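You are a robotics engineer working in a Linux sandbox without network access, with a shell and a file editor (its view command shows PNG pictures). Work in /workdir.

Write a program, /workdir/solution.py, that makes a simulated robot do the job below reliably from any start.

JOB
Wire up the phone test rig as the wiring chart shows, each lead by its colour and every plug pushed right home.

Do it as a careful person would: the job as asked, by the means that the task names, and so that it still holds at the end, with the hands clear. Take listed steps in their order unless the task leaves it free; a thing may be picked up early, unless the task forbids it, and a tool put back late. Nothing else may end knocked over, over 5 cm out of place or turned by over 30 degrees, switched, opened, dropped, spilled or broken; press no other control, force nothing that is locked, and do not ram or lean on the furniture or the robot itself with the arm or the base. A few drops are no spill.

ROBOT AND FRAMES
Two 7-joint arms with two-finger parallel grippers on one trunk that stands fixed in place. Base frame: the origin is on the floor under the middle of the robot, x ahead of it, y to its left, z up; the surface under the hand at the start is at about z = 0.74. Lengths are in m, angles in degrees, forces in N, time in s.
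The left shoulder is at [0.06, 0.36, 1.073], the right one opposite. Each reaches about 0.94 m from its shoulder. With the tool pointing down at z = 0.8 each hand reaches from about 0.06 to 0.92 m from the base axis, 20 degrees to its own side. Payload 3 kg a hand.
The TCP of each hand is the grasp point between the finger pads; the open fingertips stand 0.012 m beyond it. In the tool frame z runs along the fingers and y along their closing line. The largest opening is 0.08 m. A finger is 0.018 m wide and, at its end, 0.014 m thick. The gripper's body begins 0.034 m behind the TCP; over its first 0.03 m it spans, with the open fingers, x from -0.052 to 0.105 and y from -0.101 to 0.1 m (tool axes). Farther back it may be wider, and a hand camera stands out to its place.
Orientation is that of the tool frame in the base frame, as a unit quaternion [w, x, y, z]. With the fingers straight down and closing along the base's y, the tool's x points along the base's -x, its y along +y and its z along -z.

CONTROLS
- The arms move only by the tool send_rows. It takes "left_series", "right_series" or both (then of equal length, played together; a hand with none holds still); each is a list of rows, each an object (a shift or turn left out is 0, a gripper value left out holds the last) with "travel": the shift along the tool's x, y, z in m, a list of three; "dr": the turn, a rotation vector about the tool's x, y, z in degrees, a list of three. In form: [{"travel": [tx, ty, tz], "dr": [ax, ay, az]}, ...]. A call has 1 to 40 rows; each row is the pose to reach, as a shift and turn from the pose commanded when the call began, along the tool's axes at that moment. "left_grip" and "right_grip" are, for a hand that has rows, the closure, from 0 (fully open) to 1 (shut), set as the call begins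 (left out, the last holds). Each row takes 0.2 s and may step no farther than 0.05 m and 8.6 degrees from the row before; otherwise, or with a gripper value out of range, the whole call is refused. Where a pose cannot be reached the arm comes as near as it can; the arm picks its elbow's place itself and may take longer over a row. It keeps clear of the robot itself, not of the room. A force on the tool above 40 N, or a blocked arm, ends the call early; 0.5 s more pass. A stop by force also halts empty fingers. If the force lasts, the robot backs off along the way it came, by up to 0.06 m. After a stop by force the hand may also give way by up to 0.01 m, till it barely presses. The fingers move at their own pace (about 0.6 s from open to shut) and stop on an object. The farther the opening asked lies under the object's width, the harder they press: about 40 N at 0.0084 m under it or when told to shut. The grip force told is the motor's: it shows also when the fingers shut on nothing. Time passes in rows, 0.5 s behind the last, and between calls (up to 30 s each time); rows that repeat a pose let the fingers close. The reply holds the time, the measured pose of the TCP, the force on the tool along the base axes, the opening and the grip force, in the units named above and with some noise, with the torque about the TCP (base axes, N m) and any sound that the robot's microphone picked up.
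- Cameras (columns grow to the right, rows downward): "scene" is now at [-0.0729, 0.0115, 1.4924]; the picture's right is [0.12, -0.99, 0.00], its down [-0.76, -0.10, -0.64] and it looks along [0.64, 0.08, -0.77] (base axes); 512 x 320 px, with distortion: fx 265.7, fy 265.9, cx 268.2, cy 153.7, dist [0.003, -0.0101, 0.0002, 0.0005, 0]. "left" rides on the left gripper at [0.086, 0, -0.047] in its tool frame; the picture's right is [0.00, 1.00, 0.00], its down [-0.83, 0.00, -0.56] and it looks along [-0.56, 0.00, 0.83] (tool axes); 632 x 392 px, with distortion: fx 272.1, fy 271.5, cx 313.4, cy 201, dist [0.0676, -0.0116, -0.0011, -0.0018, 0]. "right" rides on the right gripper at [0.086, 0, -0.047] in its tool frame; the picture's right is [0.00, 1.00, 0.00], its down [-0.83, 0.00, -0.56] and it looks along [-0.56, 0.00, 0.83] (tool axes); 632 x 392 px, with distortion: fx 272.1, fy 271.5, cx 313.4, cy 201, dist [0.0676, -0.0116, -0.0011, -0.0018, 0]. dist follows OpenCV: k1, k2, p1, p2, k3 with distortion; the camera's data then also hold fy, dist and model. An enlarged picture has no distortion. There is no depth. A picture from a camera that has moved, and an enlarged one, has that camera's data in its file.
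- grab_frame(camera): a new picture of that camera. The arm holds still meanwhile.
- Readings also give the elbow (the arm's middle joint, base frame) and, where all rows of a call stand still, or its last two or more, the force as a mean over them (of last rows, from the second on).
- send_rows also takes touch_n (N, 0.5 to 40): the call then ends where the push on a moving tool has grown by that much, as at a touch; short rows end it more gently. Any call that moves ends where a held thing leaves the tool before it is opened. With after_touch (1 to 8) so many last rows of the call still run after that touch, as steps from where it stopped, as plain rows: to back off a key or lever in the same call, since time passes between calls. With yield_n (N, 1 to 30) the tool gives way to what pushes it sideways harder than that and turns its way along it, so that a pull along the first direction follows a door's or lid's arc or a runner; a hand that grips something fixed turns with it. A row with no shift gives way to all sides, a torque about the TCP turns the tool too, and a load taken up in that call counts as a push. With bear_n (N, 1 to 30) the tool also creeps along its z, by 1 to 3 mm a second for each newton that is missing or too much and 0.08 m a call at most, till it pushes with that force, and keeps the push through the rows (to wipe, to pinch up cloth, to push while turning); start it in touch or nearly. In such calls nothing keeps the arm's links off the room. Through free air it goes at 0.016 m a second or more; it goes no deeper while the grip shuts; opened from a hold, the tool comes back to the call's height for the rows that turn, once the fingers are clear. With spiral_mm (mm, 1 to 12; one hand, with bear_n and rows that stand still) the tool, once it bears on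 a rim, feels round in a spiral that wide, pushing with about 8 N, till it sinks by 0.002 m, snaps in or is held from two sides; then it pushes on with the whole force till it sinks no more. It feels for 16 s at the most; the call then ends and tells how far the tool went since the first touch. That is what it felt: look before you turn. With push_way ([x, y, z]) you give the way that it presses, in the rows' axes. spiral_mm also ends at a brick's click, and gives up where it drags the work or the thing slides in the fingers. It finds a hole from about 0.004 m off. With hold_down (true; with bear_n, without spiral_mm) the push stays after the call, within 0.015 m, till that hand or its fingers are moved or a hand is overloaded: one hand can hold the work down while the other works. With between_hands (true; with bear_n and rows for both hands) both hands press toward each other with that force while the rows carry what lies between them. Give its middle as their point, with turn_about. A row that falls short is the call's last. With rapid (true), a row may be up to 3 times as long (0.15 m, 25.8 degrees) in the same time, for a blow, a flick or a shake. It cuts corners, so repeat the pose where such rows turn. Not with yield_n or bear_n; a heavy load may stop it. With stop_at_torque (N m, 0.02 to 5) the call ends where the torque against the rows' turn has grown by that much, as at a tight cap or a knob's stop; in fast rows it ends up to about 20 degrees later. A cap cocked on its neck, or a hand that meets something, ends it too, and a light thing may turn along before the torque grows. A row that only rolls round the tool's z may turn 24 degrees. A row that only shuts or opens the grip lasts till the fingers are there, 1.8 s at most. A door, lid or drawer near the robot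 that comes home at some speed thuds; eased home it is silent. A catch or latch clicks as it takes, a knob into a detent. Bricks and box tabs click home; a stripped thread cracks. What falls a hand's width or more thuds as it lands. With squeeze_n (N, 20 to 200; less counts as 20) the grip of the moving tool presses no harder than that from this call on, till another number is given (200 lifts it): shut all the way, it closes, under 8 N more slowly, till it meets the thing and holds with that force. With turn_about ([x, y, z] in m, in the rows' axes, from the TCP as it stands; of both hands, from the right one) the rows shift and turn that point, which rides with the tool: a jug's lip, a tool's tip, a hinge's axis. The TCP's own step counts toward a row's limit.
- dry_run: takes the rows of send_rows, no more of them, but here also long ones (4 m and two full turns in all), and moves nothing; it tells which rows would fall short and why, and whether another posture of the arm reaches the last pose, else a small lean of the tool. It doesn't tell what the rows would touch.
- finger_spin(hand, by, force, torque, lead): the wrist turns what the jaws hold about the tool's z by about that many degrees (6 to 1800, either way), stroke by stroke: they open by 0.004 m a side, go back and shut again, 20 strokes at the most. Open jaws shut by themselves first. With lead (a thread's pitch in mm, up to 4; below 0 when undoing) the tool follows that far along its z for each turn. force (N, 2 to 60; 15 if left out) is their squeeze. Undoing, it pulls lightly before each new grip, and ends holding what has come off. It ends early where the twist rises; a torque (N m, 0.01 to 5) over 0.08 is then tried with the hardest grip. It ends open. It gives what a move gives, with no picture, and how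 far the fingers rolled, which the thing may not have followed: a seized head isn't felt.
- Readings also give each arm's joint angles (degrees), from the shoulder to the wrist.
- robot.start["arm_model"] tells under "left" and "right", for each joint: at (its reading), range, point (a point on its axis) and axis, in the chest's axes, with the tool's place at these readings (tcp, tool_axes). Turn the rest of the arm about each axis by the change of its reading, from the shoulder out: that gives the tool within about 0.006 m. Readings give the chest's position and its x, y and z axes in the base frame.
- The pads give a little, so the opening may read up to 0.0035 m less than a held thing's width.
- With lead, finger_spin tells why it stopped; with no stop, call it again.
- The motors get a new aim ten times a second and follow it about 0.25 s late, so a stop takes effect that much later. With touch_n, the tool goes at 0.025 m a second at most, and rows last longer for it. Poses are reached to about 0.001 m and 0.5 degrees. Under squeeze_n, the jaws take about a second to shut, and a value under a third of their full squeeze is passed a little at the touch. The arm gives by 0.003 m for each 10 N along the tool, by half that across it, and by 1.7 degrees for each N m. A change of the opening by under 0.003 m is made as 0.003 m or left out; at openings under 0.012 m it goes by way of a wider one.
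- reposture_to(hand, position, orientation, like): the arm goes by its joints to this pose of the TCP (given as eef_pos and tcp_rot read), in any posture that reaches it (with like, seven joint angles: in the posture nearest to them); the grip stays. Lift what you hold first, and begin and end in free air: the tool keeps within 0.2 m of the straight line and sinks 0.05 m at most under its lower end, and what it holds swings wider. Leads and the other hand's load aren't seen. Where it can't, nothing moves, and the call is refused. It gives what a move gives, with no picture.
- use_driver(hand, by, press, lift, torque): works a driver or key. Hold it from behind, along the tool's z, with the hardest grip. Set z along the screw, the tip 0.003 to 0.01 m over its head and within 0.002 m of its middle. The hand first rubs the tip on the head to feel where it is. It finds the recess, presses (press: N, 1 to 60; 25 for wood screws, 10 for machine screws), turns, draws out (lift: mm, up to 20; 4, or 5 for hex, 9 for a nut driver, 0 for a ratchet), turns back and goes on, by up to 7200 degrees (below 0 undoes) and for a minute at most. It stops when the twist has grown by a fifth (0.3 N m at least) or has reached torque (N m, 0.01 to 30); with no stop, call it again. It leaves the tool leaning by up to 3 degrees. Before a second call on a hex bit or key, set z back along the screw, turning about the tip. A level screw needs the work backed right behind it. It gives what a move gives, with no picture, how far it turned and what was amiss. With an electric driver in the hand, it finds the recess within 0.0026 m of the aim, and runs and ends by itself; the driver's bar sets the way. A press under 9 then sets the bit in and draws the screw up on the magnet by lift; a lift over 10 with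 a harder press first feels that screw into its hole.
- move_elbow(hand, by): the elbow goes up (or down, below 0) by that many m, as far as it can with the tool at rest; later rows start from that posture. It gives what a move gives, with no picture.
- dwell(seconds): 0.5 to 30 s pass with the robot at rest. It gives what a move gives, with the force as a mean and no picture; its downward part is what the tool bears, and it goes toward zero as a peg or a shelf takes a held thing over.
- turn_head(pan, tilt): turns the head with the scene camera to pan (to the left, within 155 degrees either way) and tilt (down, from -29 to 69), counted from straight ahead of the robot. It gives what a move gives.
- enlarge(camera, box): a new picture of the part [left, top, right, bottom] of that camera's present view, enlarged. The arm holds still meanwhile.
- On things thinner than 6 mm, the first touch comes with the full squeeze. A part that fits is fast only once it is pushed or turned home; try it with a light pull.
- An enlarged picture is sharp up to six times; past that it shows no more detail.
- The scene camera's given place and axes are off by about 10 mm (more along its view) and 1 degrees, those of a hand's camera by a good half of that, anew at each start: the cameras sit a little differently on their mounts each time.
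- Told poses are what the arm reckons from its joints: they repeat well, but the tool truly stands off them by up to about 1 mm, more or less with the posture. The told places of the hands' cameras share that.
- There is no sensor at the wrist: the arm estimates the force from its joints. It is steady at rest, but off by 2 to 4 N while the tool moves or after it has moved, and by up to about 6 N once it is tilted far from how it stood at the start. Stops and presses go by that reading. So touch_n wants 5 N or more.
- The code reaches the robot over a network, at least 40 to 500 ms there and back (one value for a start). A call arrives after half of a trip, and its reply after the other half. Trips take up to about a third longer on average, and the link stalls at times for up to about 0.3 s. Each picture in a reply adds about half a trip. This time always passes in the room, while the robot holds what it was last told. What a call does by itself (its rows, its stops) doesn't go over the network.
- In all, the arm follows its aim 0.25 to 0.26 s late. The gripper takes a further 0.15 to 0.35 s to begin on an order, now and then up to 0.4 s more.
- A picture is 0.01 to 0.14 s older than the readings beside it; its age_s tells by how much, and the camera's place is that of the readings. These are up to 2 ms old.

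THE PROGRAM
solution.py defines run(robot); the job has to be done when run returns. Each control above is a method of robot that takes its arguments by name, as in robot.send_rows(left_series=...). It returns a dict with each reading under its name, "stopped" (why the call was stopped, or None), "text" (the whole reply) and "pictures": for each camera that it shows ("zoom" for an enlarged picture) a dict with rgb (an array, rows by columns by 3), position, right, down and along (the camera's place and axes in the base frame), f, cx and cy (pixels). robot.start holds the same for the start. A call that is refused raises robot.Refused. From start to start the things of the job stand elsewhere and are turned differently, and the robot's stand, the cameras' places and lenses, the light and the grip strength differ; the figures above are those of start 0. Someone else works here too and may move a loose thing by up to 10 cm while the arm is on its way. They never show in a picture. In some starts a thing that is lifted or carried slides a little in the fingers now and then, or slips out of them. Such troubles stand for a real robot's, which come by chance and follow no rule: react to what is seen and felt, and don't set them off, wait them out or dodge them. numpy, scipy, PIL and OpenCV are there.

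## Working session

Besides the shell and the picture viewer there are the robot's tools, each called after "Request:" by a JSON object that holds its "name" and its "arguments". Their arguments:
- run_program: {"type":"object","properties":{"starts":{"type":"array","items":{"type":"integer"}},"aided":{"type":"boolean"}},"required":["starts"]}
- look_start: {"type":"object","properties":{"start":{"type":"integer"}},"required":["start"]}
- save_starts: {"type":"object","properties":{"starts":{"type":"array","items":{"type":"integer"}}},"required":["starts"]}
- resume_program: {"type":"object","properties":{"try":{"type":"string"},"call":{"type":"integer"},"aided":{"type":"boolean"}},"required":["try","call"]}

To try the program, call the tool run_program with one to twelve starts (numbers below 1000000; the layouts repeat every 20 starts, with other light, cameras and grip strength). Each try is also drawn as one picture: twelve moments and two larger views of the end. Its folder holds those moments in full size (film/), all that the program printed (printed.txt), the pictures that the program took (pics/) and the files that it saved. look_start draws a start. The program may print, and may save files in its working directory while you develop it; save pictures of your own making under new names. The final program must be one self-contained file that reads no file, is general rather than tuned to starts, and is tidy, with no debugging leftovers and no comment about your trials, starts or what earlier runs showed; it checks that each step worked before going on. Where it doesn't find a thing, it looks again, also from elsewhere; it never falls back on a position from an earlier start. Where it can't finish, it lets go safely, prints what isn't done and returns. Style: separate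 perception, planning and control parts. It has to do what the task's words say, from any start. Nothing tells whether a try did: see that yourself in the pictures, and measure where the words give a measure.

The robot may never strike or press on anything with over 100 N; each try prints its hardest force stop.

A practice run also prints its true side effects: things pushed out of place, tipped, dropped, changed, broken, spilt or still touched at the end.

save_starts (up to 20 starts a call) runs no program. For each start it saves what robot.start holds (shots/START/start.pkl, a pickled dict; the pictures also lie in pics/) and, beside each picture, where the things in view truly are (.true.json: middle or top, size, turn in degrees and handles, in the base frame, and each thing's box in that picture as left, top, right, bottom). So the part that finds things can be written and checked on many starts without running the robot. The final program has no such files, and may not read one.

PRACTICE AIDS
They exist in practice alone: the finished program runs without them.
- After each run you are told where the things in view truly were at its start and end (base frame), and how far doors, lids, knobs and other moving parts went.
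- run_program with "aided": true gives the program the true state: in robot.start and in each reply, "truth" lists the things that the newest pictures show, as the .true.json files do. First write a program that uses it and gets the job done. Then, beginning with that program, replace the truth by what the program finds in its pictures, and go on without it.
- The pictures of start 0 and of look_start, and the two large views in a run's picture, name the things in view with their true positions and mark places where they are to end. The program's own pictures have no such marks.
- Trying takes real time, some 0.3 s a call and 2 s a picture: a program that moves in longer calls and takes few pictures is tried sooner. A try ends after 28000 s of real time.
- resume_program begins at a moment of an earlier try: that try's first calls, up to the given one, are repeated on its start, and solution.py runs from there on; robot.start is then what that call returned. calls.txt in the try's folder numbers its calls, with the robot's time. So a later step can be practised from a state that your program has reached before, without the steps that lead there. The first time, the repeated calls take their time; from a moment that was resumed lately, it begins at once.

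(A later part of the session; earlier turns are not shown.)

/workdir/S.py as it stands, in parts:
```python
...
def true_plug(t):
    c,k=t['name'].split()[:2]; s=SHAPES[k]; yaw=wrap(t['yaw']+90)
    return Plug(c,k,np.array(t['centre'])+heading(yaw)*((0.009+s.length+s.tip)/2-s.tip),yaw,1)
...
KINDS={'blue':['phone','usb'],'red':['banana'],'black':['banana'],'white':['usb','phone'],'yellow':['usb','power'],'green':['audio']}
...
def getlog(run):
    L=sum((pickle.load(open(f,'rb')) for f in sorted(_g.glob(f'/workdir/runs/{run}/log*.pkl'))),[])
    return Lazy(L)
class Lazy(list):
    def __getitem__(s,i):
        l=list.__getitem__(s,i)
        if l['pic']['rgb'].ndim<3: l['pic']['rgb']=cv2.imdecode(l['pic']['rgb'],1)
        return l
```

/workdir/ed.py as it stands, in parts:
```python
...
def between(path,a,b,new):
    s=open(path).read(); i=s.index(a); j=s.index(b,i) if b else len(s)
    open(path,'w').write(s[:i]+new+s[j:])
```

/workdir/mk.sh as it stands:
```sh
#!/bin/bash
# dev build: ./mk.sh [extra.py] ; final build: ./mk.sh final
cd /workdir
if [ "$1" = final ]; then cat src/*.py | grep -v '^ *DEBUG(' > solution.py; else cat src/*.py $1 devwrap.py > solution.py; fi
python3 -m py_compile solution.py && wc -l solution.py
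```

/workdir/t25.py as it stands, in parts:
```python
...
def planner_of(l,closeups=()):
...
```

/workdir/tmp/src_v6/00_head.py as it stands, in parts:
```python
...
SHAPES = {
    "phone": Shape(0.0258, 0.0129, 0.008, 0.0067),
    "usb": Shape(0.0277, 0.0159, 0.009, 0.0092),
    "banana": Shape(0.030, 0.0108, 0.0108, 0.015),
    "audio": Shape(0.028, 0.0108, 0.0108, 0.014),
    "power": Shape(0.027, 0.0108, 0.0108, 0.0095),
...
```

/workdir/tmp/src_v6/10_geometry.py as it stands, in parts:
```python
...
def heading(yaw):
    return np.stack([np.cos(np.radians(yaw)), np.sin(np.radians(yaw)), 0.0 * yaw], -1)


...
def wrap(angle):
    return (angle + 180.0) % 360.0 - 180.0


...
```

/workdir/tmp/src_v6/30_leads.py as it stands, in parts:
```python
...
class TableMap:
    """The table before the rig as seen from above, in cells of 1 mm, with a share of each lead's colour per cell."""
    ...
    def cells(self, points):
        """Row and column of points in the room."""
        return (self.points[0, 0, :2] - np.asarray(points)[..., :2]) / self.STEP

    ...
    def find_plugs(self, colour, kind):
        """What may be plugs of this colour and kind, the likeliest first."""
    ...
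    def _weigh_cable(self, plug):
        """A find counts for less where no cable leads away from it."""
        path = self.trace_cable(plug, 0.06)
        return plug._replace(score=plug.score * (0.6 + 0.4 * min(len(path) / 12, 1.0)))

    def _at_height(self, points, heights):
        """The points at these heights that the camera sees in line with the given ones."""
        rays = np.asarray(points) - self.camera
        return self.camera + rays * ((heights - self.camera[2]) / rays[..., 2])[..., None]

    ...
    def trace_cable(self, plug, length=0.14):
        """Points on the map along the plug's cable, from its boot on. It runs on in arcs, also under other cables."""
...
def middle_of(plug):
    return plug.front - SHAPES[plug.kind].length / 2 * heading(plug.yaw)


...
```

```bash
cd /workdir && cat src/30_leads.py; grep -E " p(9[4-9]|10[0-3]|12[2-9]|13[0-4]) plug" runs/018_start18/out.txt | cut -c1-200
```

```text
# ======================================================================
# Perception: the leads and their plugs
# ======================================================================

Plug = namedtuple("Plug", "colour kind front yaw score")
TRACE_STEP = 0.004


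def tint_of(rgb):
    logs = np.log(rgb.astype(np.float32) + 8)
    return logs[..., [0, 2]] - logs[..., 1:2]


def lightness_of(rgb):
    return np.log(rgb.astype(np.float32).mean(-1) + 8)


def likeness(tint, colour):
    """About 1 for the lead's own tint, 0 for grey, and less for other tints."""
    own = np.array(TINTS[colour], np.float32)
    return (tint @ own - 1.2 * abs(tint @ np.float32([own[1], -own[0]]))) / (own @ own)


def disc(radius):
    return cv2.getStructuringElement(cv2.MORPH_ELLIPSE, (2 * radius + 1, 2 * radius + 1))


class TableMap:
    """The table before the rig as seen from above, in cells of 1 mm, with a share of each lead's colour per cell."""

    STEP, DEPTH, HALF_WIDTH, HEIGHT = 0.001, 0.34, 0.33, TABLE_Z + 0.005

    def __init__(self, view, meter, closeups=()):
        rows, columns = int(self.DEPTH / 2 / self.STEP), int(self.HALF_WIDTH / self.STEP)
        middle = np.array([meter[0] + 0.004 - self.DEPTH / 2, view.position[1], self.HEIGHT])
        self.points = grid(middle, -self.STEP * EX, -self.STEP * EY, rows, columns)
        self.camera, self.rgb, self.seen = view.position, view.sample(self.points), view.shows(self.points)
        for closeup in closeups:
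            shown = closeup.shows(self.points, 2) & self.seen
            if shown.any():
                sharp = closeup.sample(self.points)[shown] + 1.0
                self.rgb[shown] = np.clip(sharp * np.median(self.rgb[shown] / sharp, 0), 0, 255)
        before, beside = meter[0] - self.points[..., 0], abs(self.points[..., 1] - meter[1])
        mat = self.seen & (before > 0.03) & (before < 0.25) & (beside < 0.28)
        tint = tint_of(self.rgb)
        tint -= np.median(tint[mat], 0) - np.float32(MAT_TINT)
        self.bulky = self._dark_patches(tint, mat, (before > 0.008) & (before < 0.265) & (beside > 0.36))
        self.shares = self._colour_shares(tint)
        self.busy, self.on_bench = np.max(list(self.shares.values()), 0) > 0.6, beside < 0.46

    def _dark_patches(self, tint, mat, beside_rig):
        """Boxes on the table round the large black things that stand beside the rig."""
        bright = self.rgb.max(2)
        plain = np.linalg.norm(cv2.blur(tint, (5, 5)), axis=-1) < 0.17
        dark = (bright < 0.52 * np.median(bright[mat])) & plain & self.seen & beside_rig
        labels, _ = ndimage.label(cv2.morphologyEx(dark.astype(np.uint8), cv2.MORPH_OPEN, np.ones((19, 19))))
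        patches = [self.points[window][labels[window] == n] for n, window in enumerate(ndimage.find_objects(labels), 1)]
        return [(patch.min(0), patch.max(0)) for patch in patches if len(patch) > 1000]

    def _colour_shares(self, tint):
        raw = {colour: likeness(tint, colour) for colour in TINTS}
        grey = cv2.cvtColor(self.rgb, cv2.COLOR_RGB2GRAY)
        ground = cv2.medianBlur(grey, 41) + 8.0
        coloured = 2 * np.maximum(np.linalg.norm(tint, axis=-1) - 0.2, 0)
        without_glints = cv2.morphologyEx(self.rgb.max(2), cv2.MORPH_OPEN, disc(3))
        without_lines = cv2.morphologyEx(grey, cv2.MORPH_OPEN, disc(1))
        raw["white"] = np.log((without_lines + 8.0) / ground) / 0.35 - coloured
        raw["black"] = np.log(ground / (without_glints + 8.0)) / 0.65 - coloured
        return {colour: (np.clip(1.5 * share - 0.25, 0, 1) * self.seen).astype(np.float32)
                for colour, share in raw.items()}

    def cells(self, points):
        """Row and column of points in the room."""
        return (self.points[0, 0, :2] - np.asarray(points)[..., :2]) / self.STEP

    def read(self, layer, points):
        return ndimage.map_coordinates(layer, np.moveaxis(self.cells(points), -1, 0), order=1)

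    def find_plugs(self, colour, kind):
        """What may be plugs of this colour and kind, the likeliest first."""
        shape, share = SHAPES[kind], self.shares[colour]
        thick = cv2.GaussianBlur(share, (0, 0), 0.004 / self.STEP)
        labels, _ = ndimage.label((thick > 0.45) & self.on_bench)
        template, plugs = plug_template(shape, self.STEP), []
        for number, window in enumerate(ndimage.find_objects(labels), 1):
            blob = self.points[window][labels[window] == number]
            if not 25 < len(blob) < 2500:
                continue
            reach = int(np.ptp(blob[:, :2], axis=0).max() / 2 / self.STEP) + 3
            for yaw in range(-180, 180, 6):
                ahead, left = heading(yaw), heading(yaw + 90)
                patch = grid(blob.mean(0), -self.STEP * ahead, -self.STEP * left,
                             template.shape[0] // 2 + reach, template.shape[1] // 2 + reach)
                scores = cv2.matchTemplate(self.read(share, patch), template, cv2.TM_CCORR)
                i, j, score = best_match(scores)
                front = blob.mean(0) + (shape.length / 2 - i * self.STEP) * ahead - j * self.STEP * left
                plugs.append(Plug(colour, kind, np.r_[front[:2], TABLE_Z + shape.height / 2], float(yaw), score))
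        return [self._weigh_cable(plug) for plug in distinct([plug for plug in plugs if plug.score > 0.4])]

    def _weigh_cable(self, plug):
        """A find counts for less where no cable leads away from it."""
        path = self.trace_cable(plug, 0.06)
        return plug._replace(score=plug.score * (0.6 + 0.4 * min(len(path) / 12, 1.0)))

    def _at_height(self, points, heights):
        """The points at these heights that the camera sees in line with the given ones."""
        rays = np.asarray(points) - self.camera
        return self.camera + rays * ((heights - self.camera[2]) / rays[..., 2])[..., None]

    def behind(self, points, width):
        """Which cells a band of this width along the points covers, as the camera sees it."""
        cells = np.rint(self.cells(self._at_height(points, self.HEIGHT))[:, ::-1]).astype(np.int32)
        return cv2.polylines(np.zeros(self.seen.shape, np.uint8), [cells], False, 1, round(width / self.STEP)) > 0

    def trace_cable(self, plug, length=0.14):
        """Points on the map along the plug's cable, from its boot on. It runs on in arcs, also under other cables."""
        boot = plug.front - (SHAPES[plug.kind].length + BOOT_LENGTH) * heading(plug.yaw)
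        own = self.shares[plug.colour]
        likely = cv2.GaussianBlur(np.maximum(own, 0.25 * self.busy.astype(np.float32)), (0, 0), 0.8)
        kinks, bends = np.mgrid[-15:16:3, -6:6.1:0.75].reshape(2, -1, 1)
        yaws, weights = kinks + bends * np.arange(13), np.linspace(0.11, 0.044, 13)
        path, yaw, sure = [self._at_height(boot, self.HEIGHT)], plug.yaw + 180, 1
        while len(path) * TRACE_STEP < length and len(path) < sure + 15:
            arcs = path[-1] + np.cumsum(TRACE_STEP / 2 * heading(yaw + yaws), axis=1)
            scores = self.read(likely, arcs) @ weights
            best = np.argmax(scores - (0.004 * abs(kinks[:, 0]) + 0.012 * abs(bends[:, 0])) * scores.max())
            if scores[best] < 0.1:
                break
            yaw += yaws[best, 2]
            path.append(arcs[best, 1])
            if self.read(own, arcs[best, :3]).mean() > 0.4:
                sure = len(path)
        return np.array(path[:sure])

    def hanging_cable(self, plug):
        """Points in the air along the cable of a plug that is in its socket."""
        path = self.trace_cable(plug)
        unseen = path[-1] - TRACE_STEP * np.arange(1, 16 - len(path))[:, None] * EX
        path = np.vstack([path, unseen])
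        return self._at_height(path, plug.front[2] - CABLE_DROOP * TRACE_STEP * np.arange(len(path)))

    def encloses(self, ends, plug):
        """Whether the plug lies inside the loop of the lead with these two ends."""
        loop = np.vstack([self.trace_cable(end, CABLE_LENGTH / 2) for end in ends])
        hull = cv2.convexHull(loop[:, :2].astype(np.float32))
        points = plug.front - np.array([[0.01], [0.03], [0.05]]) * heading(plug.yaw)
        return any(cv2.pointPolygonTest(hull, tuple(point[:2]), False) > 0 for point in points)

    def far_end(self, plug, kind):
        """About where the plug at the other end of this one's cable is, with a score of 0, or None."""
        path = self.trace_cable(plug, CABLE_LENGTH + 0.04)
        if len(path) * TRACE_STEP < 0.25:
            return None
        boot, way = path[-10], unit(path[-10] - path[-14])
        front = boot + (SHAPES[kind].length + BOOT_LENGTH) * way
        return Plug(plug.colour, kind, np.r_[front[:2], TABLE_Z + SHAPES[kind].height / 2], yaw_of(way), 0.0)


def plug_template(shape, step):
    """Weights, round the body's middle and with the tip up, that sum to 1 over a plug with its cable."""
    back, side = np.mgrid[-36:37, -14:15] * step
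    side, half = abs(side), shape.length / 2
    body = (abs(back) < half) & (side < shape.width / 2)
    cable = (back >= half) & (back < half + 0.016) & (side < 0.0025)
    around = ~body & (abs(back) < half + 0.004) & (side < shape.width / 2 + 0.004) & ~((back > 0) & (side < 0.004))
    beside = (back > half + 0.002) & (back < half + 0.016) & (side > 0.005) & (side < 0.009)
    before = (back < -half - 0.003) & (back > -half - shape.tip - 0.008) & (side < 0.003)
    parts = ((body, 0.75), (cable, 0.25), (around, -0.6), (beside, -0.2), (before, -0.15))
    return sum(part * weight / part.sum() for part, weight in parts).astype(np.float32)


def middle_of(plug):
    return plug.front - SHAPES[plug.kind].length / 2 * heading(plug.yaw)


def overlaps(plug, other):
    gap = (middle_of(plug) - middle_of(other)) @ turn(np.radians(other.yaw) * EZ)
    return abs(gap[0]) < 0.022 and abs(gap[1]) < 0.009


def distinct(plugs):
    """The best of each group of finds that lie in the same place."""
    kept = []
    for plug in sorted(plugs, key=lambda plug: -plug.score):
        if not any(overlaps(plug, other) for other in kept):
            kept.append(plug)
    return kept


def body_points(shape):
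    """Points whose hull is the plug's body, in its own axes: x ahead, z up, the front at 0."""
    angles = np.radians(np.arange(0, 360, 10))
    ring, edge = np.c_[np.cos(angles), np.sin(angles)], 0.0015
    if shape.width == shape.height:
        radius = shape.width / 2
        sections = [(0.0, radius * ring), (0.0008 - shape.length, radius * ring), (-shape.length, (radius - 0.0008) * ring)]
    else:
        core = np.sign(ring + 1e-9) * [shape.width / 2 - edge, shape.height / 2 - edge]
        sections = [(x, core + edge * np.cos(angle) * ring) for angle in np.radians([0, 30, 60, 90])
                    for x in (edge * (np.sin(angle) - 1), edge * (1 - np.sin(angle)) - shape.length)]
    return np.vstack([np.c_[np.full(len(section), x), section] for x, section in sections])


def outline(view, points, count=90):
    """The silhouette of the points' hull, evenly spaced: mixing weights for the points, and outward normals."""
    pixels = view.project(points)
    hull = cv2.convexHull(pixels.astype(np.float32), returnPoints=False).ravel()
    sides = pixels[np.roll(hull, -1)] - pixels[hull]
    lengths = np.linalg.norm(sides, axis=1) + 1e-9
    ends = np.cumsum(lengths)
    at = (np.arange(count) + 0.5) / count * ends[-1]
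    side = np.searchsorted(ends, at)
    part = 1 - (ends[side] - at) / lengths[side]
    weights = np.zeros((count, len(points)))
    weights[np.arange(count), hull[side]] = 1 - part
    weights[np.arange(count), np.roll(hull, -1)[side]] = part
    normals = unit(sides[side] @ [[0, -1], [1, 0]])
    return weights, normals * np.sign((normals * (weights @ pixels - pixels.mean(0))).sum())


class OutlineFit:
    """Fits the silhouette of a plug's body to the edges of a picture."""

    def __init__(self, view, colour, points, dark_ground=False):
        self.view, self.points = view, points
        light = lightness_of(view.rgb)
        if colour in TINTS:
            own = np.array(TINTS[colour], np.float32)
            signed, either_way = tint_of(view.rgb) @ own / (own @ own) / 0.3, light / 1.2
        elif colour == "white":
            signed, either_way = light / 0.25, light / 1.2
        else:
            signed, either_way = (0 * light, light / 0.2) if dark_ground else (-light / 0.3, light / 1.2)
        self.layers = cv2.GaussianBlur(np.dstack([signed, either_way]), (0, 0), 0.8)

    def _edges(self, pixels, normals, reach):
        """Edge strength from 0 to 1 along each normal, in steps of half a pixel."""
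        along = np.arange(-2 * reach - 4, 2 * reach + 5) / 2
        at = (pixels[:, None] + normals[:, None] * along[:, None]).astype(np.float32)
        values = cv2.remap(self.layers, at[..., 0], at[..., 1], cv2.INTER_LINEAR, borderMode=cv2.BORDER_REPLICATE)
        fall = values[:, :-8] - values[:, 8:]
        strength = np.maximum(fall[..., 0], 0) + abs(fall[..., 1])
        peak = np.maximum(ndimage.maximum_filter1d(strength, 13, axis=1), 1.0)
        return strength / peak

    def run(self, place, start, spread, steps=11):
        """The values within `spread` of `start` for which `place(points, values)` fits best, and how well (0 to 1)."""
        values, spread, quality = np.array(start, float), np.array(spread, float), 0.0
        lattice = np.stack(np.meshgrid(*[np.linspace(-1, 1, steps)] * len(values)), -1).reshape(-1, len(values))
        for shrink in (1.0, 0.5, 0.25, 0.12, 0.05):
            weights, normals = outline(self.view, place(self.points, values))
            rim = weights @ self.points
            pixels = self.view.project(place(rim, values))
            moves = np.array([((self.view.project(place(rim, values + 0.01 * shift)) - pixels) * normals).sum(1) * 100
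                              for shift in np.diag(spread * shrink)])
            reach = int(abs(moves).sum(0).max()) + 2
            edges = self._edges(pixels, normals, reach)
            edges = ndimage.gaussian_filter1d(edges, max(1.0, 2 * np.abs(moves).max(0).mean() / steps), axis=1)
            index = np.rint(2 * (lattice @ moves + reach)).astype(int)
            scores = edges[np.arange(len(rim)), index].mean(1) - 0.004 * (lattice ** 2).sum(1)
            values += lattice[scores.argmax()] * spread * shrink
            quality = float(scores.max())
        return values, quality


def refit_plug(view, plug):
    """The level plug's place as this closer picture shows it, with the fit's quality as its score."""
    shape, middle = SHAPES[plug.kind], middle_of(plug)

    def place(points, values):
        return middle + [*values[:2], 0] + (points + shape.length / 2 * EX) @ turn(np.radians(values[2]) * EZ).T

    fit = OutlineFit(view, plug.colour, body_points(shape))
    values, quality = fit.run(place, [0, 0, plug.yaw], [0.008, 0.008, 12], steps=27)
    return plug._replace(front=place(np.zeros(3), values), yaw=wrap(values[2]), score=quality)


def fit_as(view, plug, kind):
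    """The plug on the table, taken to be of this kind."""
    return refit_plug(view, plug._replace(kind=kind, front=np.r_[plug.front[:2], TABLE_Z + SHAPES[kind].height / 2]))


def match_ends(finds, places):
    """Shares out a lead's plugs, each fitted once for each socket at these places. Yields a socket's index and its plug.

    The wider shape is favoured, as a narrower one also fits a part of it. Like plugs keep their order from left to right.
    """
    costs = [[5 * (fit.front[1] - place[1]) ** 2 - fit.score - 20 * SHAPES[fit.kind].width for fit, place in zip(fits, places)]
             for fits in finds]
    for find, socket in zip(*linear_sum_assignment(np.reshape(costs, (-1, len(places))))):
        if finds[find][socket].score > 0.5:
            yield socket, finds[find][socket]


def measure_seat(view, colour, kind, place):
    """How far the plug stands out of its socket, or None if it isn't there."""
    fit = OutlineFit(view, colour, body_points(SHAPES[kind]))
    shift, quality = fit.run(lambda points, values: place + points + [*values, 0], [-0.004, 0], [0.007, 0.002], steps=29)
    DEBUG("seat", colour=colour, kind=kind, shift=shift * 1000, q=quality)
    return -shift[0] if quality > 0.4 else None


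# How a plug sits in the fingers: its front in the tool's axes, and the tool's lean at which it is level.
Hold = namedtuple("Hold", "front lean")


def held_frame(tool, hold):
    return Pose(tool.place(hold.front), tool.rotation @ attitude(0, hold.lean).T)


def measure_hold(view, tool, colour, kind, hold):
    """How the plug sits in the fingers, from its rear face and its top front edge, or None."""
    shape, frame = SHAPES[kind], held_frame(tool, hold)
    points, back = body_points(shape), shape.length * EX
    fit = OutlineFit(view, colour, points[points[:, 0] < 0.002 - shape.length], dark_ground=True)
    shift, quality = fit.run(lambda rim, values: frame.place(rim + values), np.zeros(3), [0.006, 0.002, 0.005], steps=25)

    # The face's size tells little about its distance; its direction is what counts.
    camera, rear = frame.local(view.position), shift - back
    slid = shift[0] - np.clip(shift[0] / 2, -0.0015, 0.0015)
    rear = camera + (rear - camera) * (slid - back[0] - camera[0]) / (rear[0] - camera[0])
    rear_top = view.project(frame.place(fit.points + shift))

    up = unit(view.project(frame.place(0.001 * EZ)) - view.project(frame.position))
    colours = cv2.GaussianBlur(np.log(view.rgb.astype(np.float32) + 12), (0, 0), 1.0)
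    own = np.median(np.log(view.sample(frame.place(0.8 * (fit.points + back) + shift - back)[None])[0] + 12.0), 0)
    pitches, scores = np.arange(-12, 12.1, 0.25), []
    for pitch in pitches:
        front = frame.place(rear + (points[points[:, 0] > -0.002] + back) @ turn(-np.radians(pitch) * EY).T)
        weights, normals = outline(view, front)
        top = normals @ up > 0.75
        pixels, normals = view.project(weights[top] @ front), normals[top]
        inner, outer = (cv2.remap(colours, *(pixels + way * normals).T[:, None].astype(np.float32), cv2.INTER_LINEAR)[0]
                        for way in (-1.5, 1.5))
        clear = (pixels @ up).max() > (rear_top @ up).max() + 5
        alike = ((inner - own).std(1) < max(0.5 * own.std(), 0.1)) & ((inner - own).mean(1) > -0.5)
        scores.append((np.tanh(np.linalg.norm(inner - outer, axis=1) / 0.5) * alike).mean() * clear)
    pitch = pitches[((np.array(scores) + 0.2) * np.exp(-0.5 * (pitches / 8) ** 2)).argmax()]
    DEBUG("hold", shift=shift * 1000, q=quality, up=rear[2] * 1000, pitch=pitch, edge=max(scores))
    if quality < 0.4:
        return None
    return Hold(tool.local(frame.place(rear + turn(-np.radians(pitch) * EY) @ back)), hold.lean - pitch)
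486s c278 p97 plug colour=white q={'phone': 0.89, 'usb': 0.52} at=[ 0.6308 -0.234 ] yaw=-15.51 coarse=0.8826
486s c279 p98 plug colour=white q={'phone': 0.5, 'usb': 0.9} at=[ 0.6147 -0.1755] yaw=169.5 coarse=0.5789
486s c280 p99 plug colour=green q={'audio': 0.91} at=[ 0.5022 -0.1298] yaw=24.43 coarse=0.7712
486s c281 p100 plug colour=green q={'audio': 0.91} at=[ 0.5809 -0.2586] yaw=2.308 coarse=0.7238
486s c282 p101 plug colour=yellow q={'power': 0.9} at=[ 0.5724 -0.3674] yaw=-50.08 coarse=0.8011
598s c351 p124 plug colour=white q={'phone': 0.9, 'usb': 0.51} at=[ 0.6306 -0.2344] yaw=-15.69 coarse=0.8794
598s c352 p125 plug colour=white q={'phone': 0.51, 'usb': 0.9} at=[ 0.6144 -0.1758] yaw=169.6 coarse=0.5877
598s c353 p126 plug colour=yellow q={'power': 0.87} at=[ 0.5883 -0.3919] yaw=-50.2 coarse=0.8081
605s c360 p130 plug colour=white q={'phone': 0.9, 'usb': 0.52} at=[ 0.6307 -0.2342] yaw=-15.28 coarse=0.8755
605s c361 p131 plug colour=white q={'phone': 0.53, 'usb': 0.9} at=[ 0.6416 -0.1807] yaw=-10.49 coarse=0.7366
605s c362 p132 plug colour=yellow q={'power': 0.88} at=[ 0.5884 -0.3919] yaw=-50.2 coarse=0.8142
```

```bash
cd /workdir && python3 - <<'E'
from ed import *
between('src/30_leads.py','    def _weigh_cable(self, plug):','    def _at_height(','''    def _weigh_cable(self, plug):
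        """A find is turned round where its cable leaves the other end, and counts for less where it has none."""
        turned = plug._replace(front=plug.front - SHAPES[plug.kind].length * heading(plug.yaw), yaw=wrap(plug.yaw + 180))
        behind, before = (min(len(self.trace_cable(way, 0.06)) / 12, 1.0) for way in (plug, turned))
        plug, cable = (turned, before) if before > behind + 0.5 else (plug, behind)
        return plug._replace(score=plug.score * (0.6 + 0.4 * cable))

''')
E
cat > t31.py <<'E'
from t25 import *
old=TableMap._weigh_cable
for run in sys.argv[1:]:
    L=getlog(run); n=ok=fl=0; out=[]
    for i in range(len(L)):
        l0=list.__getitem__(L,i)
        if l0['tag']!='table_view' or not l0['truth']: continue
        l=L[i]; t,pl,ks,S=planner_of(l)
        tr=[true_plug(x) for x in l['truth'] if x['name'].endswith('plug') and x['centre'][2]<0.755]
        for colour in {p.colour for p in tr}:
            for kind in KINDS[colour]:
                seen=[]
                TableMap._weigh_cable=lambda s,p:(seen.append((p,old(s,p))),seen[-1][1])[1]
                t.find_plugs(colour,kind)
                for a,b in seen:
                    m=[p for p in tr if p.colour==colour and np.linalg.norm(middle_of(p)[:2]-middle_of(a)[:2])<0.012]
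                    if not m: continue
                    n+=1; ga,gb=[abs(wrap(x.yaw-m[0].yaw))<60 for x in (a,b)]
                    if not(ga and gb): out.append(f'p{i}{colour[:3]}{kind[0]}:{int(ga)}{int(gb)}')
    print(run,n,' '.join(out),flush=True)
E
(timeout 560 python3 t31.py 018_start18 018_start7 018_start10 018_start9 018_start15 018_start8 > tmp/o1 2>&1 & timeout 560 python3 t31.py 018_start0 018_start2 018_start3 018_start14 018_start16 018_start19 > tmp/o2 2>&1; wait); cat tmp/o1 tmp/o2
```

```text
018_start18 252 p96whip:01 p104whip:00 p114whip:00 p123whiu:00 p123whip:00 p129whip:00
018_start7 244 p7blab:00
018_start10 270 p26blab:01 p37blab:01 p45blab:01 p55blab:01 p64blab:01 p73blab:01 p87blab:01 p91blab:00 p92blab:01 p105blab:01 p108blab:01
018_start9 213 
018_start15 227 p27whiu:00 p27whip:00
018_start8 240 
018_start0 179 p27blab:00
018_start2 229 p88blab:01 p101blab:01 p107blab:01
018_start3 219 
018_start14 164 
018_start16 205 p7blab:01
018_start19 205 
```

```bash
cd /workdir && cat > t32.py <<'E'
from t25 import *
ims=[]
for a in sys.argv[1:]:
    run,i,colour,kind=a.split(':'); L=getlog(run); l=L[int(i)]; t,pl,ks,S=planner_of(l)
    Z=2; im=cv2.resize(np.ascontiguousarray(t.rgb[:,:,::-1]),None,fx=Z,fy=Z,interpolation=cv2.INTER_CUBIC); px=lambda p:tuple(int(a*Z+Z/2) for a in t.cells(p)[::-1])
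    sh=cv2.resize((np.dstack([t.shares[colour]]*3)*255).astype(np.uint8),None,fx=Z,fy=Z)
    tr=[true_plug(x) for x in l['truth'] if x['name'].endswith('plug') and x['centre'][2]<0.755 and x['name'].startswith(colour)]
    c=None
    for p in t.find_plugs(colour,kind):
        turned=p._replace(front=p.front-SHAPES[kind].length*heading(p.yaw),yaw=wrap(p.yaw+180))
        A,B=t.trace_cable(p,0.06),t.trace_cable(turned,0.06)
        m=[q for q in tr if np.linalg.norm(middle_of(q)[:2]-middle_of(p)[:2])<0.012]
        print(a,p.front,p.yaw,round(p.score,2),len(A),len(B),m and m[0].yaw)
        if m and abs(wrap(m[0].yaw-p.yaw))>60: c=px(middle_of(p))
        for q in A: cv2.circle(im,px(q),1,(0,0,255),-1)
        for q in B: cv2.circle(im,px(q),1,(255,0,0),-1)
    if c:
        f=lambda im:cv2.getRectSubPix(im,(250,250),(float(c[0]),float(c[1])))
        ims.append(np.vstack([f(im),f(sh)]))
cv2.imwrite('tmp/a.png',np.hstack(ims))
E
python3 t32.py 018_start18:123:white:usb 018_start7:7:black:banana 018_start10:91:black:banana 018_start15:27:white:usb 018_start0:27:black:banana
```

```text
018_start18:123:white:usb [ 0.6321 -0.2333  0.7445] -12.0 0.83 15 1 -15.0
018_start18:123:white:usb [ 0.6143 -0.173   0.7445] 162.0 0.58 6 15 -10.0
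018_start7:7:black:banana [0.6091 0.1357 0.7454] -168.0 0.65 13 15 []
018_start7:7:black:banana [ 0.7094 -0.3492  0.7454] 0.0 0.62 15 1 []
018_start7:7:black:banana [0.6943 0.1529 0.7454] 18.0 0.62 15 1 []
018_start7:7:black:banana [ 0.6952 -0.4508  0.7454] 0.0 0.62 15 1 []
018_start7:7:black:banana [0.6725 0.1424 0.7454] 0.0 0.61 15 15 11.0
018_start7:7:black:banana [0.6323 0.0811 0.7454] 18.0 0.61 15 1 []
018_start7:7:black:banana [0.5698 0.1369 0.7454] 0.0 0.6 15 15 []
018_start7:7:black:banana [ 0.7062 -0.2954  0.7454] -90.0 0.56 13 1 []
018_start7:7:black:banana [0.4935 0.1328 0.7454] -174.0 0.56 12 1 []
018_start7:7:black:banana [0.4765 0.176  0.7454] -162.0 0.44 7 1 []
018_start7:7:black:banana [0.546  0.1409 0.7454] 12.0 0.53 15 15 []
018_start7:7:black:banana [ 0.706  -0.2064  0.7454] 90.0 0.51 14 1 []
018_start7:7:black:banana [ 0.5838 -0.0143  0.7454] 12.0 0.5 15 1 []
018_start7:7:black:banana [0.6515 0.1565 0.7454] 168.0 0.45 13 1 11.0
018_start7:7:black:banana [0.7098 0.0184 0.7454] 84.0 0.37 9 15 []
018_start10:91:black:banana [0.531  0.0379 0.7454] 0.0 0.63 15 1 -8.0
018_start10:91:black:banana [0.5327 0.0823 0.7454] -18.0 0.61 15 1 -8.0
018_start10:91:black:banana [0.4578 0.0973 0.7454] 174.0 0.59 15 15 []
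018_start10:91:black:banana [ 0.6093 -0.4958  0.7454] 0.0 0.58 15 1 []
018_start10:91:black:banana [0.4496 0.0465 0.7454] 168.0 0.58 15 15 []
018_start10:91:black:banana [ 0.5298 -0.4991  0.7454] -174.0 0.52 11 15 []
018_start10:91:black:banana [0.5122 0.1027 0.7454] 150.0 0.32 2 1 -8.0
018_start10:91:black:banana [0.3883 0.1132 0.7454] 12.0 0.48 15 15 []
018_start10:91:black:banana [ 0.6068 -0.1886  0.7454] -90.0 0.45 15 7 []
018_start10:91:black:banana [0.332  0.0771 0.7454] -126.0 0.42 15 1 []
018_start15:27:white:usb [ 0.6193 -0.0868  0.7445] -18.0 0.43 1 1 -13.0
018_start15:27:white:usb [ 0.5987 -0.1539  0.7445] -90.0 0.27 1 1 -13.0
018_start0:27:black:banana [0.5898 0.1569 0.7454] -138.0 0.46 2 1 36.0
018_start0:27:black:banana [0.6396 0.1268 0.7454] 30.0 0.51 6 1 36.0
018_start0:27:black:banana [0.5888 0.0968 0.7454] -150.0 0.57 10 1 []
018_start0:27:black:banana [0.674  0.2271 0.7454] -24.0 0.39 11 1 []
```

View /workdir/tmp/a.png

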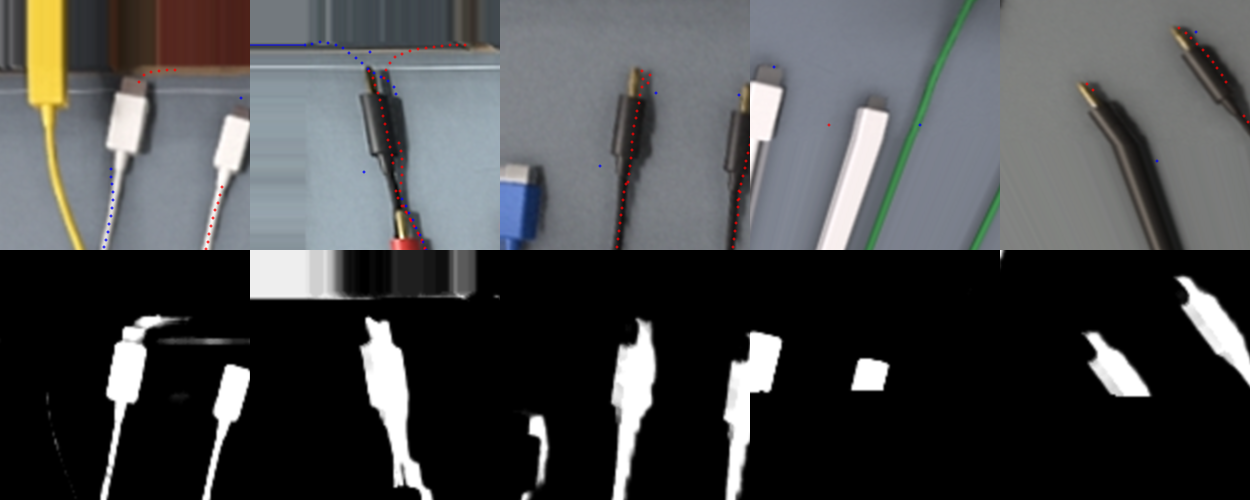

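```bash
cd /workdir && sed -i 's/if before > behind + 0.5 else/if before > behind + 0.3 else/' src/30_leads.py && cat src/10_geometry.py src/20_rig.py src/25_chart.py src/35_posture.py
```

```text
# ======================================================================
# Geometry
# ======================================================================

TOOL_DOWN = np.diag([-1.0, 1.0, -1.0])
EX, EY, EZ = np.eye(3)


class Pose(namedtuple("Pose", "position rotation")):
    """A frame in the room."""

    def place(self, points):
        return self.position + np.asarray(points) @ self.rotation.T

    def local(self, points):
        return (np.asarray(points) - self.position) @ self.rotation

    def shifted(self, shift):
        return Pose(self.position + shift, self.rotation)

    def turn_to(self, other):
        """The rotation vector to the other pose, in this one's axes and in degrees."""
        return Rotation.from_matrix(self.rotation.T @ other.rotation).as_rotvec(degrees=True)

    def path_to(self, goals, step=0.045, angle=8.0):
        """Poses in even steps from this one, by way of the goals, to the last of them."""
        path = []
        for start, goal in zip([self, *goals], goals):
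            shift, twist = goal.position - start.position, start.turn_to(goal)
            count = max(1, int(np.ceil(max(np.linalg.norm(shift) / step, np.linalg.norm(twist) / angle))))
            path += [Pose(start.position + part * shift, start.rotation @ turn(np.radians(part * twist)))
                     for part in np.arange(1, count + 1) / count]
        return path


def attitude(yaw=0.0, lean=0.0, roll=0.0):
    """Tool frame with the fingers down, leaning ahead by `lean` towards the heading `yaw`."""
    return Rotation.from_euler("ZYX", [yaw, -lean, roll], degrees=True).as_matrix() @ TOOL_DOWN


def heading(yaw):
    return np.stack([np.cos(np.radians(yaw)), np.sin(np.radians(yaw)), 0.0 * yaw], -1)


def yaw_of(way):
    return np.degrees(np.arctan2(way[1], way[0]))


def turn(vector):
    return Rotation.from_rotvec(vector).as_matrix()


def unit(v):
    return v / (np.linalg.norm(v, axis=-1, keepdims=True) + 1e-12)


def wrap(angle):
    return (angle + 180.0) % 360.0 - 180.0


class View:
    """A picture with its camera, corrected by `mount` (shift and turn in the camera's axes)."""

    def __init__(self, picture, mount=None):
        self.picture = picture
        self.rgb = picture["rgb"]
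        self.size = np.array(self.rgb.shape[1::-1])
        self.axes = np.array([picture["right"], picture["down"], picture["along"]], float).T
        self.position = np.array(picture["position"], float)
        if mount is not None:
            self.position = self.position + self.axes @ mount[:3]
            self.axes = self.axes @ turn(mount[3:])
        self.focal = np.array([picture["f"], picture.get("fy", picture["f"])], float)
        self.centre = np.array([picture["cx"], picture["cy"]], float)
        self.dist = np.array(picture.get("dist", np.zeros(5)), float)
        self.hidden = np.zeros(self.rgb.shape[:2], np.uint8)

    def hide(self, *solids):
        """Leaves out what these convex things, given by their corners, cover."""
        for corners in solids:
            cv2.fillConvexPoly(self.hidden, cv2.convexHull(np.rint(self.project(corners)).astype(np.int32)), 1)
        return self

    def project(self, points):
        local = (np.asarray(points) - self.position) @ self.axes
        depth = np.maximum(local[..., 2], 1e-3)
        x, y = local[..., 0] / depth, local[..., 1] / depth
        if self.dist.any():
            k1, k2, p1, p2, k3 = self.dist
            r2 = np.minimum(x * x + y * y, 3.0)
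            radial = 1 + r2 * (k1 + r2 * (k2 + r2 * k3))
            x, y = (x * radial + 2 * p1 * x * y + p2 * (r2 + 2 * x * x),
                    y * radial + p1 * (r2 + 2 * y * y) + 2 * p2 * x * y)
        return np.stack([x, y], -1) * self.focal + self.centre

    def shows(self, points, margin=0):
        pixels = self.project(points)
        inside = ((pixels >= margin) & (pixels <= self.size - 1 - margin)).all(-1)
        column, row = np.moveaxis(np.clip(pixels, 0, self.size - 1).astype(int), -1, 0)
        return inside & (self.hidden[row, column] == 0)

    def rays(self, pixels):
        matrix = np.array([[self.focal[0], 0, self.centre[0]], [0, self.focal[1], self.centre[1]], [0, 0, 1]])
        flat = cv2.undistortPoints(np.array(pixels, float).reshape(-1, 1, 2), matrix, self.dist).reshape(-1, 2)
        return np.c_[flat, np.ones(len(flat))] @ self.axes.T

    def on_plane(self, pixels, axis, value):
        rays = self.rays(pixels)
        return self.position + rays * ((value - self.position[axis]) / rays[:, axis:axis + 1])

    def sample(self, points):
        """The picture's colours at a two-dimensional grid of points in the room."""
        pixels = self.project(points).astype(np.float32)
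        return cv2.remap(self.rgb, pixels[..., 0], pixels[..., 1], cv2.INTER_CUBIC, borderMode=cv2.BORDER_REPLICATE)

    def box_round(self, point, zoom):
        half = self.size / zoom / 2
        middle = np.clip(self.project(point), half, self.size - half)
        return [int(round(v)) for v in (*(middle - half), *(middle + half))]


def grid(origin, down, right, rows, columns):
    """Points of a plane, `origin` in the middle, for View.sample."""
    i, j = np.mgrid[-rows:rows + 1, -columns:columns + 1]
    return origin + i[..., None] * down + j[..., None] * right


def box_points(low, high, spacing=1.0):
    """Points on the faces of a box, no farther apart than `spacing`."""
    axes = [np.linspace(a, b, int(np.ceil(abs(b - a) / spacing)) + 1) for a, b in zip(low, high)]
    points = np.stack(np.meshgrid(*axes), -1).reshape(-1, 3)
    return points[(np.isclose(points, low) | np.isclose(points, high)).any(1)]


def finger_boxes(opening, margin=0.0):
    """Opposite corners of the two fingers' ends, in the tool's axes."""
    return [((-0.009 - margin, side * (opening / 2 - margin), -0.034),
             (0.009 + margin, side * (opening / 2 + 0.014 + margin), 0.011 + margin)) for side in (1, -1)]

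# ======================================================================
# Perception: the rig and its sockets
# ======================================================================

def find_meter(view):
    """Rough middle of the meter's socket row from its orange lid, or None."""
    step = 0.002
    points = grid(np.array([0.70, 0.0, TABLE_Z + METER_HEIGHT]), -step * EX, -step * EY, 150, 300)
    hsv = cv2.cvtColor(view.sample(points), cv2.COLOR_RGB2HSV)
    orange = (hsv[..., 0] > 6) & (hsv[..., 0] < 19) & (hsv[..., 1] > 170) & (hsv[..., 2] > 80)
    mask = (orange & view.shows(points)).astype(np.uint8)
    for operation in (cv2.MORPH_CLOSE, cv2.MORPH_OPEN):
        mask = cv2.morphologyEx(mask, operation, np.ones((7, 7)))
    count, labels, stats, _ = cv2.connectedComponentsWithStats(mask)
    for k in sorted(range(1, count), key=lambda k: -stats[k, 4]):
        if 0.14 < stats[k, 2] * step < 0.21 and 0.06 < stats[k, 3] * step < 0.13:
            lid = points[labels == k]
            middle = (lid.min(0) + lid.max(0)) / 2
            return np.array([middle[0] - 0.045, middle[1], TABLE_Z + SOCKET_HEIGHT])
    return None


def line_strength(rgb, step):
    """Stands out where a thin, light grey line is drawn on a dark or coloured face."""
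    grey = np.log(rgb.min(2).astype(np.float32) + 25)
    return cv2.GaussianBlur(grey, (0, 0), 0.0002 / step) - cv2.GaussianBlur(grey, (0, 0), 0.0009 / step)


def socket_template(kind, step, blur):
    shapes = SOCKET_OUTLINES[kind]
    rows, columns = (int((shapes[-1][k] + 0.0015) / step) for k in (-1, 0))
    z, y = np.mgrid[-rows:rows + 1, -columns:columns + 1] * step
    drawn = np.zeros(z.shape, np.float32)
    for shape in shapes:
        off = np.hypot(y, z) - shape[0] if len(shape) == 1 else np.maximum(abs(y) - shape[0], abs(z) - shape[1])
        drawn += np.exp(-0.5 * (off / blur) ** 2)
    return drawn - cv2.GaussianBlur(drawn, (0, 0), 0.0009 / step, borderType=cv2.BORDER_CONSTANT)


def best_match(scores):
    """Row and column of the highest score, from the middle and to part of a pixel, and that score."""
    i, j = np.unravel_index(np.argmax(scores), scores.shape)
    if not (0 < i < scores.shape[0] - 1 and 0 < j < scores.shape[1] - 1):
        return 0.0, 0.0, 0.0

    def vertex(a, b, c):
        return 0.5 * (a - c) / (a - 2 * b + c - 1e-9)

    return (i + vertex(*scores[i - 1:i + 2, j]) - scores.shape[0] // 2,
            j + vertex(*scores[i, j - 1:j + 2]) - scores.shape[1] // 2, float(scores[i, j]))


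def socket_scores(view, place, kind, reach, step, blur):
    """How well the socket's outline matches at each shift within `reach` of `place`."""
    template = socket_template(kind, step, blur)
    extra = int(reach / step)
    points = grid(place, -step * EZ, -step * EY, template.shape[0] // 2 + extra, template.shape[1] // 2 + extra)
    lines = line_strength(view.sample(points), step) * view.shows(points)
    scores = cv2.matchTemplate(lines.astype(np.float32) + 1e-4 * np.cos(np.arange(lines.shape[1], dtype=np.float32)),
                               template, cv2.TM_CCOEFF_NORMED)
    return np.nan_to_num(scores)


def find_socket(view, place, kind, reach=0.0025, whole=True):
    """Where the socket shows on the face through `place`, whole or at least in part, or None."""
    step = 0.00015
    i, j, score = best_match(socket_scores(view, place, kind, reach, step, 0.0004))
    found = place - step * (i * EZ + j * EY)
    if not whole:
        DEBUG("socket", score=score, shift=(found - place) * 1000)
        return found if score > 0.35 else None
    wide, high = SOCKET_OUTLINES[kind][-1][0], SOCKET_OUTLINES[kind][-1][-1]
    corners = grid(found, (high + 0.001) * EZ, (wide + 0.001) * EY, 1, 1)
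    return found if score > 0.55 and view.shows(corners).all() else None


def find_socket_row(view, middle, reach):
    """Where the middle of the meter's socket row seems to be in this view, or None."""
    step, best, found = 0.0004, 2.0, None
    for dx in np.arange(-reach, reach, 0.003):
        total = 0.0
        for socket in SOCKETS:
            place = middle + [dx, socket.offset, 0]
            if view.shows(place, -30):
                scores = socket_scores(view, place, socket.kind, reach, step, 0.0006)
                total = total + cv2.GaussianBlur(cv2.dilate(np.maximum(scores, 0), np.ones((5, 5))), (0, 0), 1.0)
        if np.ndim(total):
            i, j, score = best_match(total)
            if score > best:
                best, found = score, middle + [dx, -j * step, -i * step]
    return found


def adjust_bundle(pictures, sightings, places):
    """Camera mount and place of the row of sockets that agree best with the sightings (picture, socket, pixel)."""
    which, socket, pixels = (np.array(column) for column in zip(*sightings))

    def unpack(v):
        return v[:6], places + v[6:9] + np.cross(v[9:], places - places.mean(0))

    def misfit(v):
        mount, moved = unpack(v)
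        seen = np.array([View(p, mount).project(moved) for p in pictures])[which, socket]
        return np.r_[(seen - pixels).ravel() / 0.3, v[:3] / 0.008, v[3:6] / 0.015, v[9:] / [0.002, 0.002, 0.005]]

    start = least_squares(misfit, np.zeros(12), x_scale=0.001, max_nfev=10).x
    fit = least_squares(misfit, start, loss="cauchy", f_scale=2.0, x_scale=0.001, max_nfev=20)
    errors = np.linalg.norm(fit.fun[:pixels.size].reshape(-1, 2), axis=1) * 0.3
    return (*unpack(fit.x), errors)


def calibrate(pictures, middle):
    """From one hand's pictures of the sockets: its camera's mount and the sockets' places, or None."""
    offsets = np.array([[0, socket.offset, 0] for socket in SOCKETS])
    guesses, reach = [], 0.05
    for picture in pictures:
        row = find_socket_row(View(picture), middle, reach)
        guesses.append(None if row is None else row + offsets)
        if row is not None:
            middle, reach = row, 0.024
    mount, places = None, middle + offsets
    for _ in range(2):
        sightings = []
        for n, (picture, guess) in enumerate(zip(pictures, guesses)):
            view = View(picture, mount)
            for k, socket in enumerate(SOCKETS):
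                if guess is not None and view.shows(guess[k]):
                    found = find_socket(view, guess[k], socket.kind)
                    if found is not None:
                        sightings.append((n, k, view.project(found)))
        if len({s[0] for s in sightings}) < 4:
            return None
        mount, places, errors = adjust_bundle(pictures, sightings, places.mean(0) + offsets - offsets.mean(0))
        guesses = [places] * len(pictures)
    DEBUG("cal", mount=mount, n=len(errors), med=np.median(errors), worst=errors.max(), ends=places[[0, 5, 11]].ravel())
    return (mount, places) if (errors < 1.0).sum() >= 16 and np.median(errors) < 0.6 else None

# ======================================================================
# Perception: the wiring chart
# ======================================================================

CHART_UP = np.array([np.sin(np.radians(22)), 0.0, np.cos(np.radians(22))])


def chart_place(meter):
    """About where the chart's drawing stands behind the rig."""
    return np.array([meter[0] + 0.28, meter[1], TABLE_Z + 0.16])


def largest_blob(mask):
    """Middle column, lowest row, width and height of the largest solid patch, or None."""
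    solid = cv2.morphologyEx(cv2.morphologyEx(mask.astype(np.uint8), cv2.MORPH_CLOSE, np.ones((7, 3))),
                             cv2.MORPH_OPEN, np.ones((13, 25)))
    count, labels, stats, _ = cv2.connectedComponentsWithStats(solid)
    if count < 2:
        return None
    best = 1 + stats[1:, 4].argmax()
    left, top, width, height = stats[best, :4]
    foot = np.nonzero(labels[top + height - 13:top + height] == best)[1]
    return np.array([foot.mean(), top + height, width, height])


def read_chart(view, meter):
    """The colour of the wire that the chart draws to each socket, or None where it can't be read."""
    step = 0.001
    points = grid(chart_place(meter), -step * CHART_UP, -step * EY, 170, 340)
    rgb = view.sample(points)
    tint = tint_of(rgb)
    paper = lightness_of(rgb) > np.percentile(lightness_of(rgb), 85)
    tint -= np.median(tint[paper], 0)
    above_rig = view.shows(points)
    above_rig[250:] = False
    blue, red = (largest_blob((likeness(tint, colour) > 0.55) & above_rig) for colour in ("blue", "red"))
    if blue is None or red is None or not 4.5 < (red[0] - blue[0]) / blue[2] < 6.5:
        return None

    # The drawing is to scale: the two phones' boxes stand over their sockets.
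    along = (red[:2] - blue[:2]) / (SOCKETS[0].offset - SOCKETS[8].offset)
    down = np.array([-along[1], along[0]])
    shares = []
    for socket in SOCKETS:
        wire = grid(blue[:2] + (SOCKETS[0].offset - socket.offset) * along + 0.025 * down, 0.002 * down, 0.001 * along, 6, 9)
        across = cv2.remap(rgb, *np.moveaxis(wire.astype(np.float32), -1, 0), cv2.INTER_LINEAR).mean(0)
        across = ndimage.uniform_filter1d(across, 4, axis=0)
        wire_tint = tint_of(across) - np.median(tint_of(rgb)[paper], 0)
        share = {colour: min(likeness(wire_tint, colour).max(), 1.0) for colour in TINTS}
        darkness = np.log((across.max() + 8) / (across.max(1).min() + 8))
        plain = 1 - max(share.values()) / 0.7
        share["black"], share["white"] = min(darkness, plain), min(1.2 - darkness, plain)
        shares.append([share[colour] for colour in COLOURS])

    # Each lead has two ends.
    ends = np.repeat(shares, 2, axis=1)
    sockets, picks = linear_sum_assignment(-ends)
    DEBUG("chart", least=ends[sockets, picks].min(), margin=np.diff(np.sort(shares, 1)[:, -2:]).min())
    return [COLOURS[pick // 2] for pick in picks] if ends[sockets, picks].min() > 0.25 else None

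# ======================================================================
# Planning: the arm's posture
# ======================================================================

class Kinematics:
    """Foresees how an arm's joints move as its tool follows a path."""

    def __init__(self, start, side):
        model = start["arm_model"][side]
        self.chest = Pose(np.array(start["chest position"]), np.array(start["chest axes"]).T)
        self.rest, self.limits = np.array(model["at"]), np.array(model["range"]).T
        self.points, self.axes = np.array(model["point"]), unit(np.array(model["axis"]))
        self.tool = Pose(np.array(model["tcp"]), Rotation.from_matrix(np.array(model["tool_axes"]).T).as_matrix())
        self.outward = 1 if side == "left" else -1

    def forward(self, joints):
        """The tool's pose, how it moves with each joint, and the joints' places."""
        frame, points, axes = self.chest, [], []
        for point, axis, swing in zip(self.points, self.axes, turn(np.radians(joints - self.rest)[:, None] * self.axes)):
            points.append(frame.place(point))
            axes.append(frame.rotation @ axis)
            frame = Pose(frame.place(point - swing @ point), frame.rotation @ swing)
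        tool = Pose(frame.place(self.tool.position), frame.rotation @ self.tool.rotation)
        return tool, np.c_[np.cross(axes, tool.position - points), axes].T, np.array(points)

    def swivel(self, points):
        """How far the elbow is swung outward from straight up, in degrees."""
        reach, upper_arm = unit(points[4] - points[0]), points[3] - points[0]
        up = unit(EZ - reach[2] * reach)
        return np.degrees(np.arctan2(self.outward * upper_arm @ np.cross(up, reach), upper_arm @ up))

    def follow(self, joints, path):
        """The joints at the path's end, and the least room, in degrees, that they have on the way."""
        room = np.inf
        for pose in path:
            for _ in range(2):
                tool, moves, points = self.forward(joints)
                miss = np.r_[pose.position - tool.position, tool.rotation @ np.radians(tool.turn_to(pose))]
                joints = joints + np.degrees(moves.T @ np.linalg.solve(moves @ moves.T + 1e-4 * np.eye(6), miss))
            swivel, agility = self.swivel(points), np.linalg.svd(moves, compute_uv=False)[-1]
            room = min(room, *(joints - self.limits[0]), *(self.limits[1] - joints),
                       swivel + 60, 120 - swivel, 400 * (agility - 0.05))
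        return joints, room

    def plain_posture(self, pose):
        """The joint angles with which the tool gets to the pose straight from where it started."""
        return self.follow(self.rest, self.forward(self.rest)[0].path_to([pose]))[0]

    def postures(self, joints):
        """Other joint angles for the same pose of the tool, with the elbow swung further and further either way."""
        pose, found = self.forward(joints)[0], []
        for way in (1, -1):
            swung, idle = self.plain_posture(pose), way * np.eye(7)[2]
            for _ in range(8):
                found.append(swung)
                for _ in range(3):
                    free = np.linalg.svd(self.forward(swung)[1])[2][-1]
                    idle = free * np.sign(free @ idle)
                    swung, _ = self.follow(swung + 9 * idle, [pose])
        return found[1:]

    def best_posture(self, joints, goals):
        """The joint angles from which the tool best sets out for the goals, or None if they are out of reach."""
        path = self.forward(joints)[0].path_to(goals)
        best, most = joints, self.follow(joints, path)[1] + 5
        if most < 25:
            for other in self.postures(joints):
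                room = self.follow(other, path)[1]
                if room > most:
                    best, most = other, room
        DEBUG("posture", room=int(most), same=best is joints)
        return best if most > 2 else None
```

```bash
cd /workdir && ./mk.sh
```

```text
1843 solution.py
```

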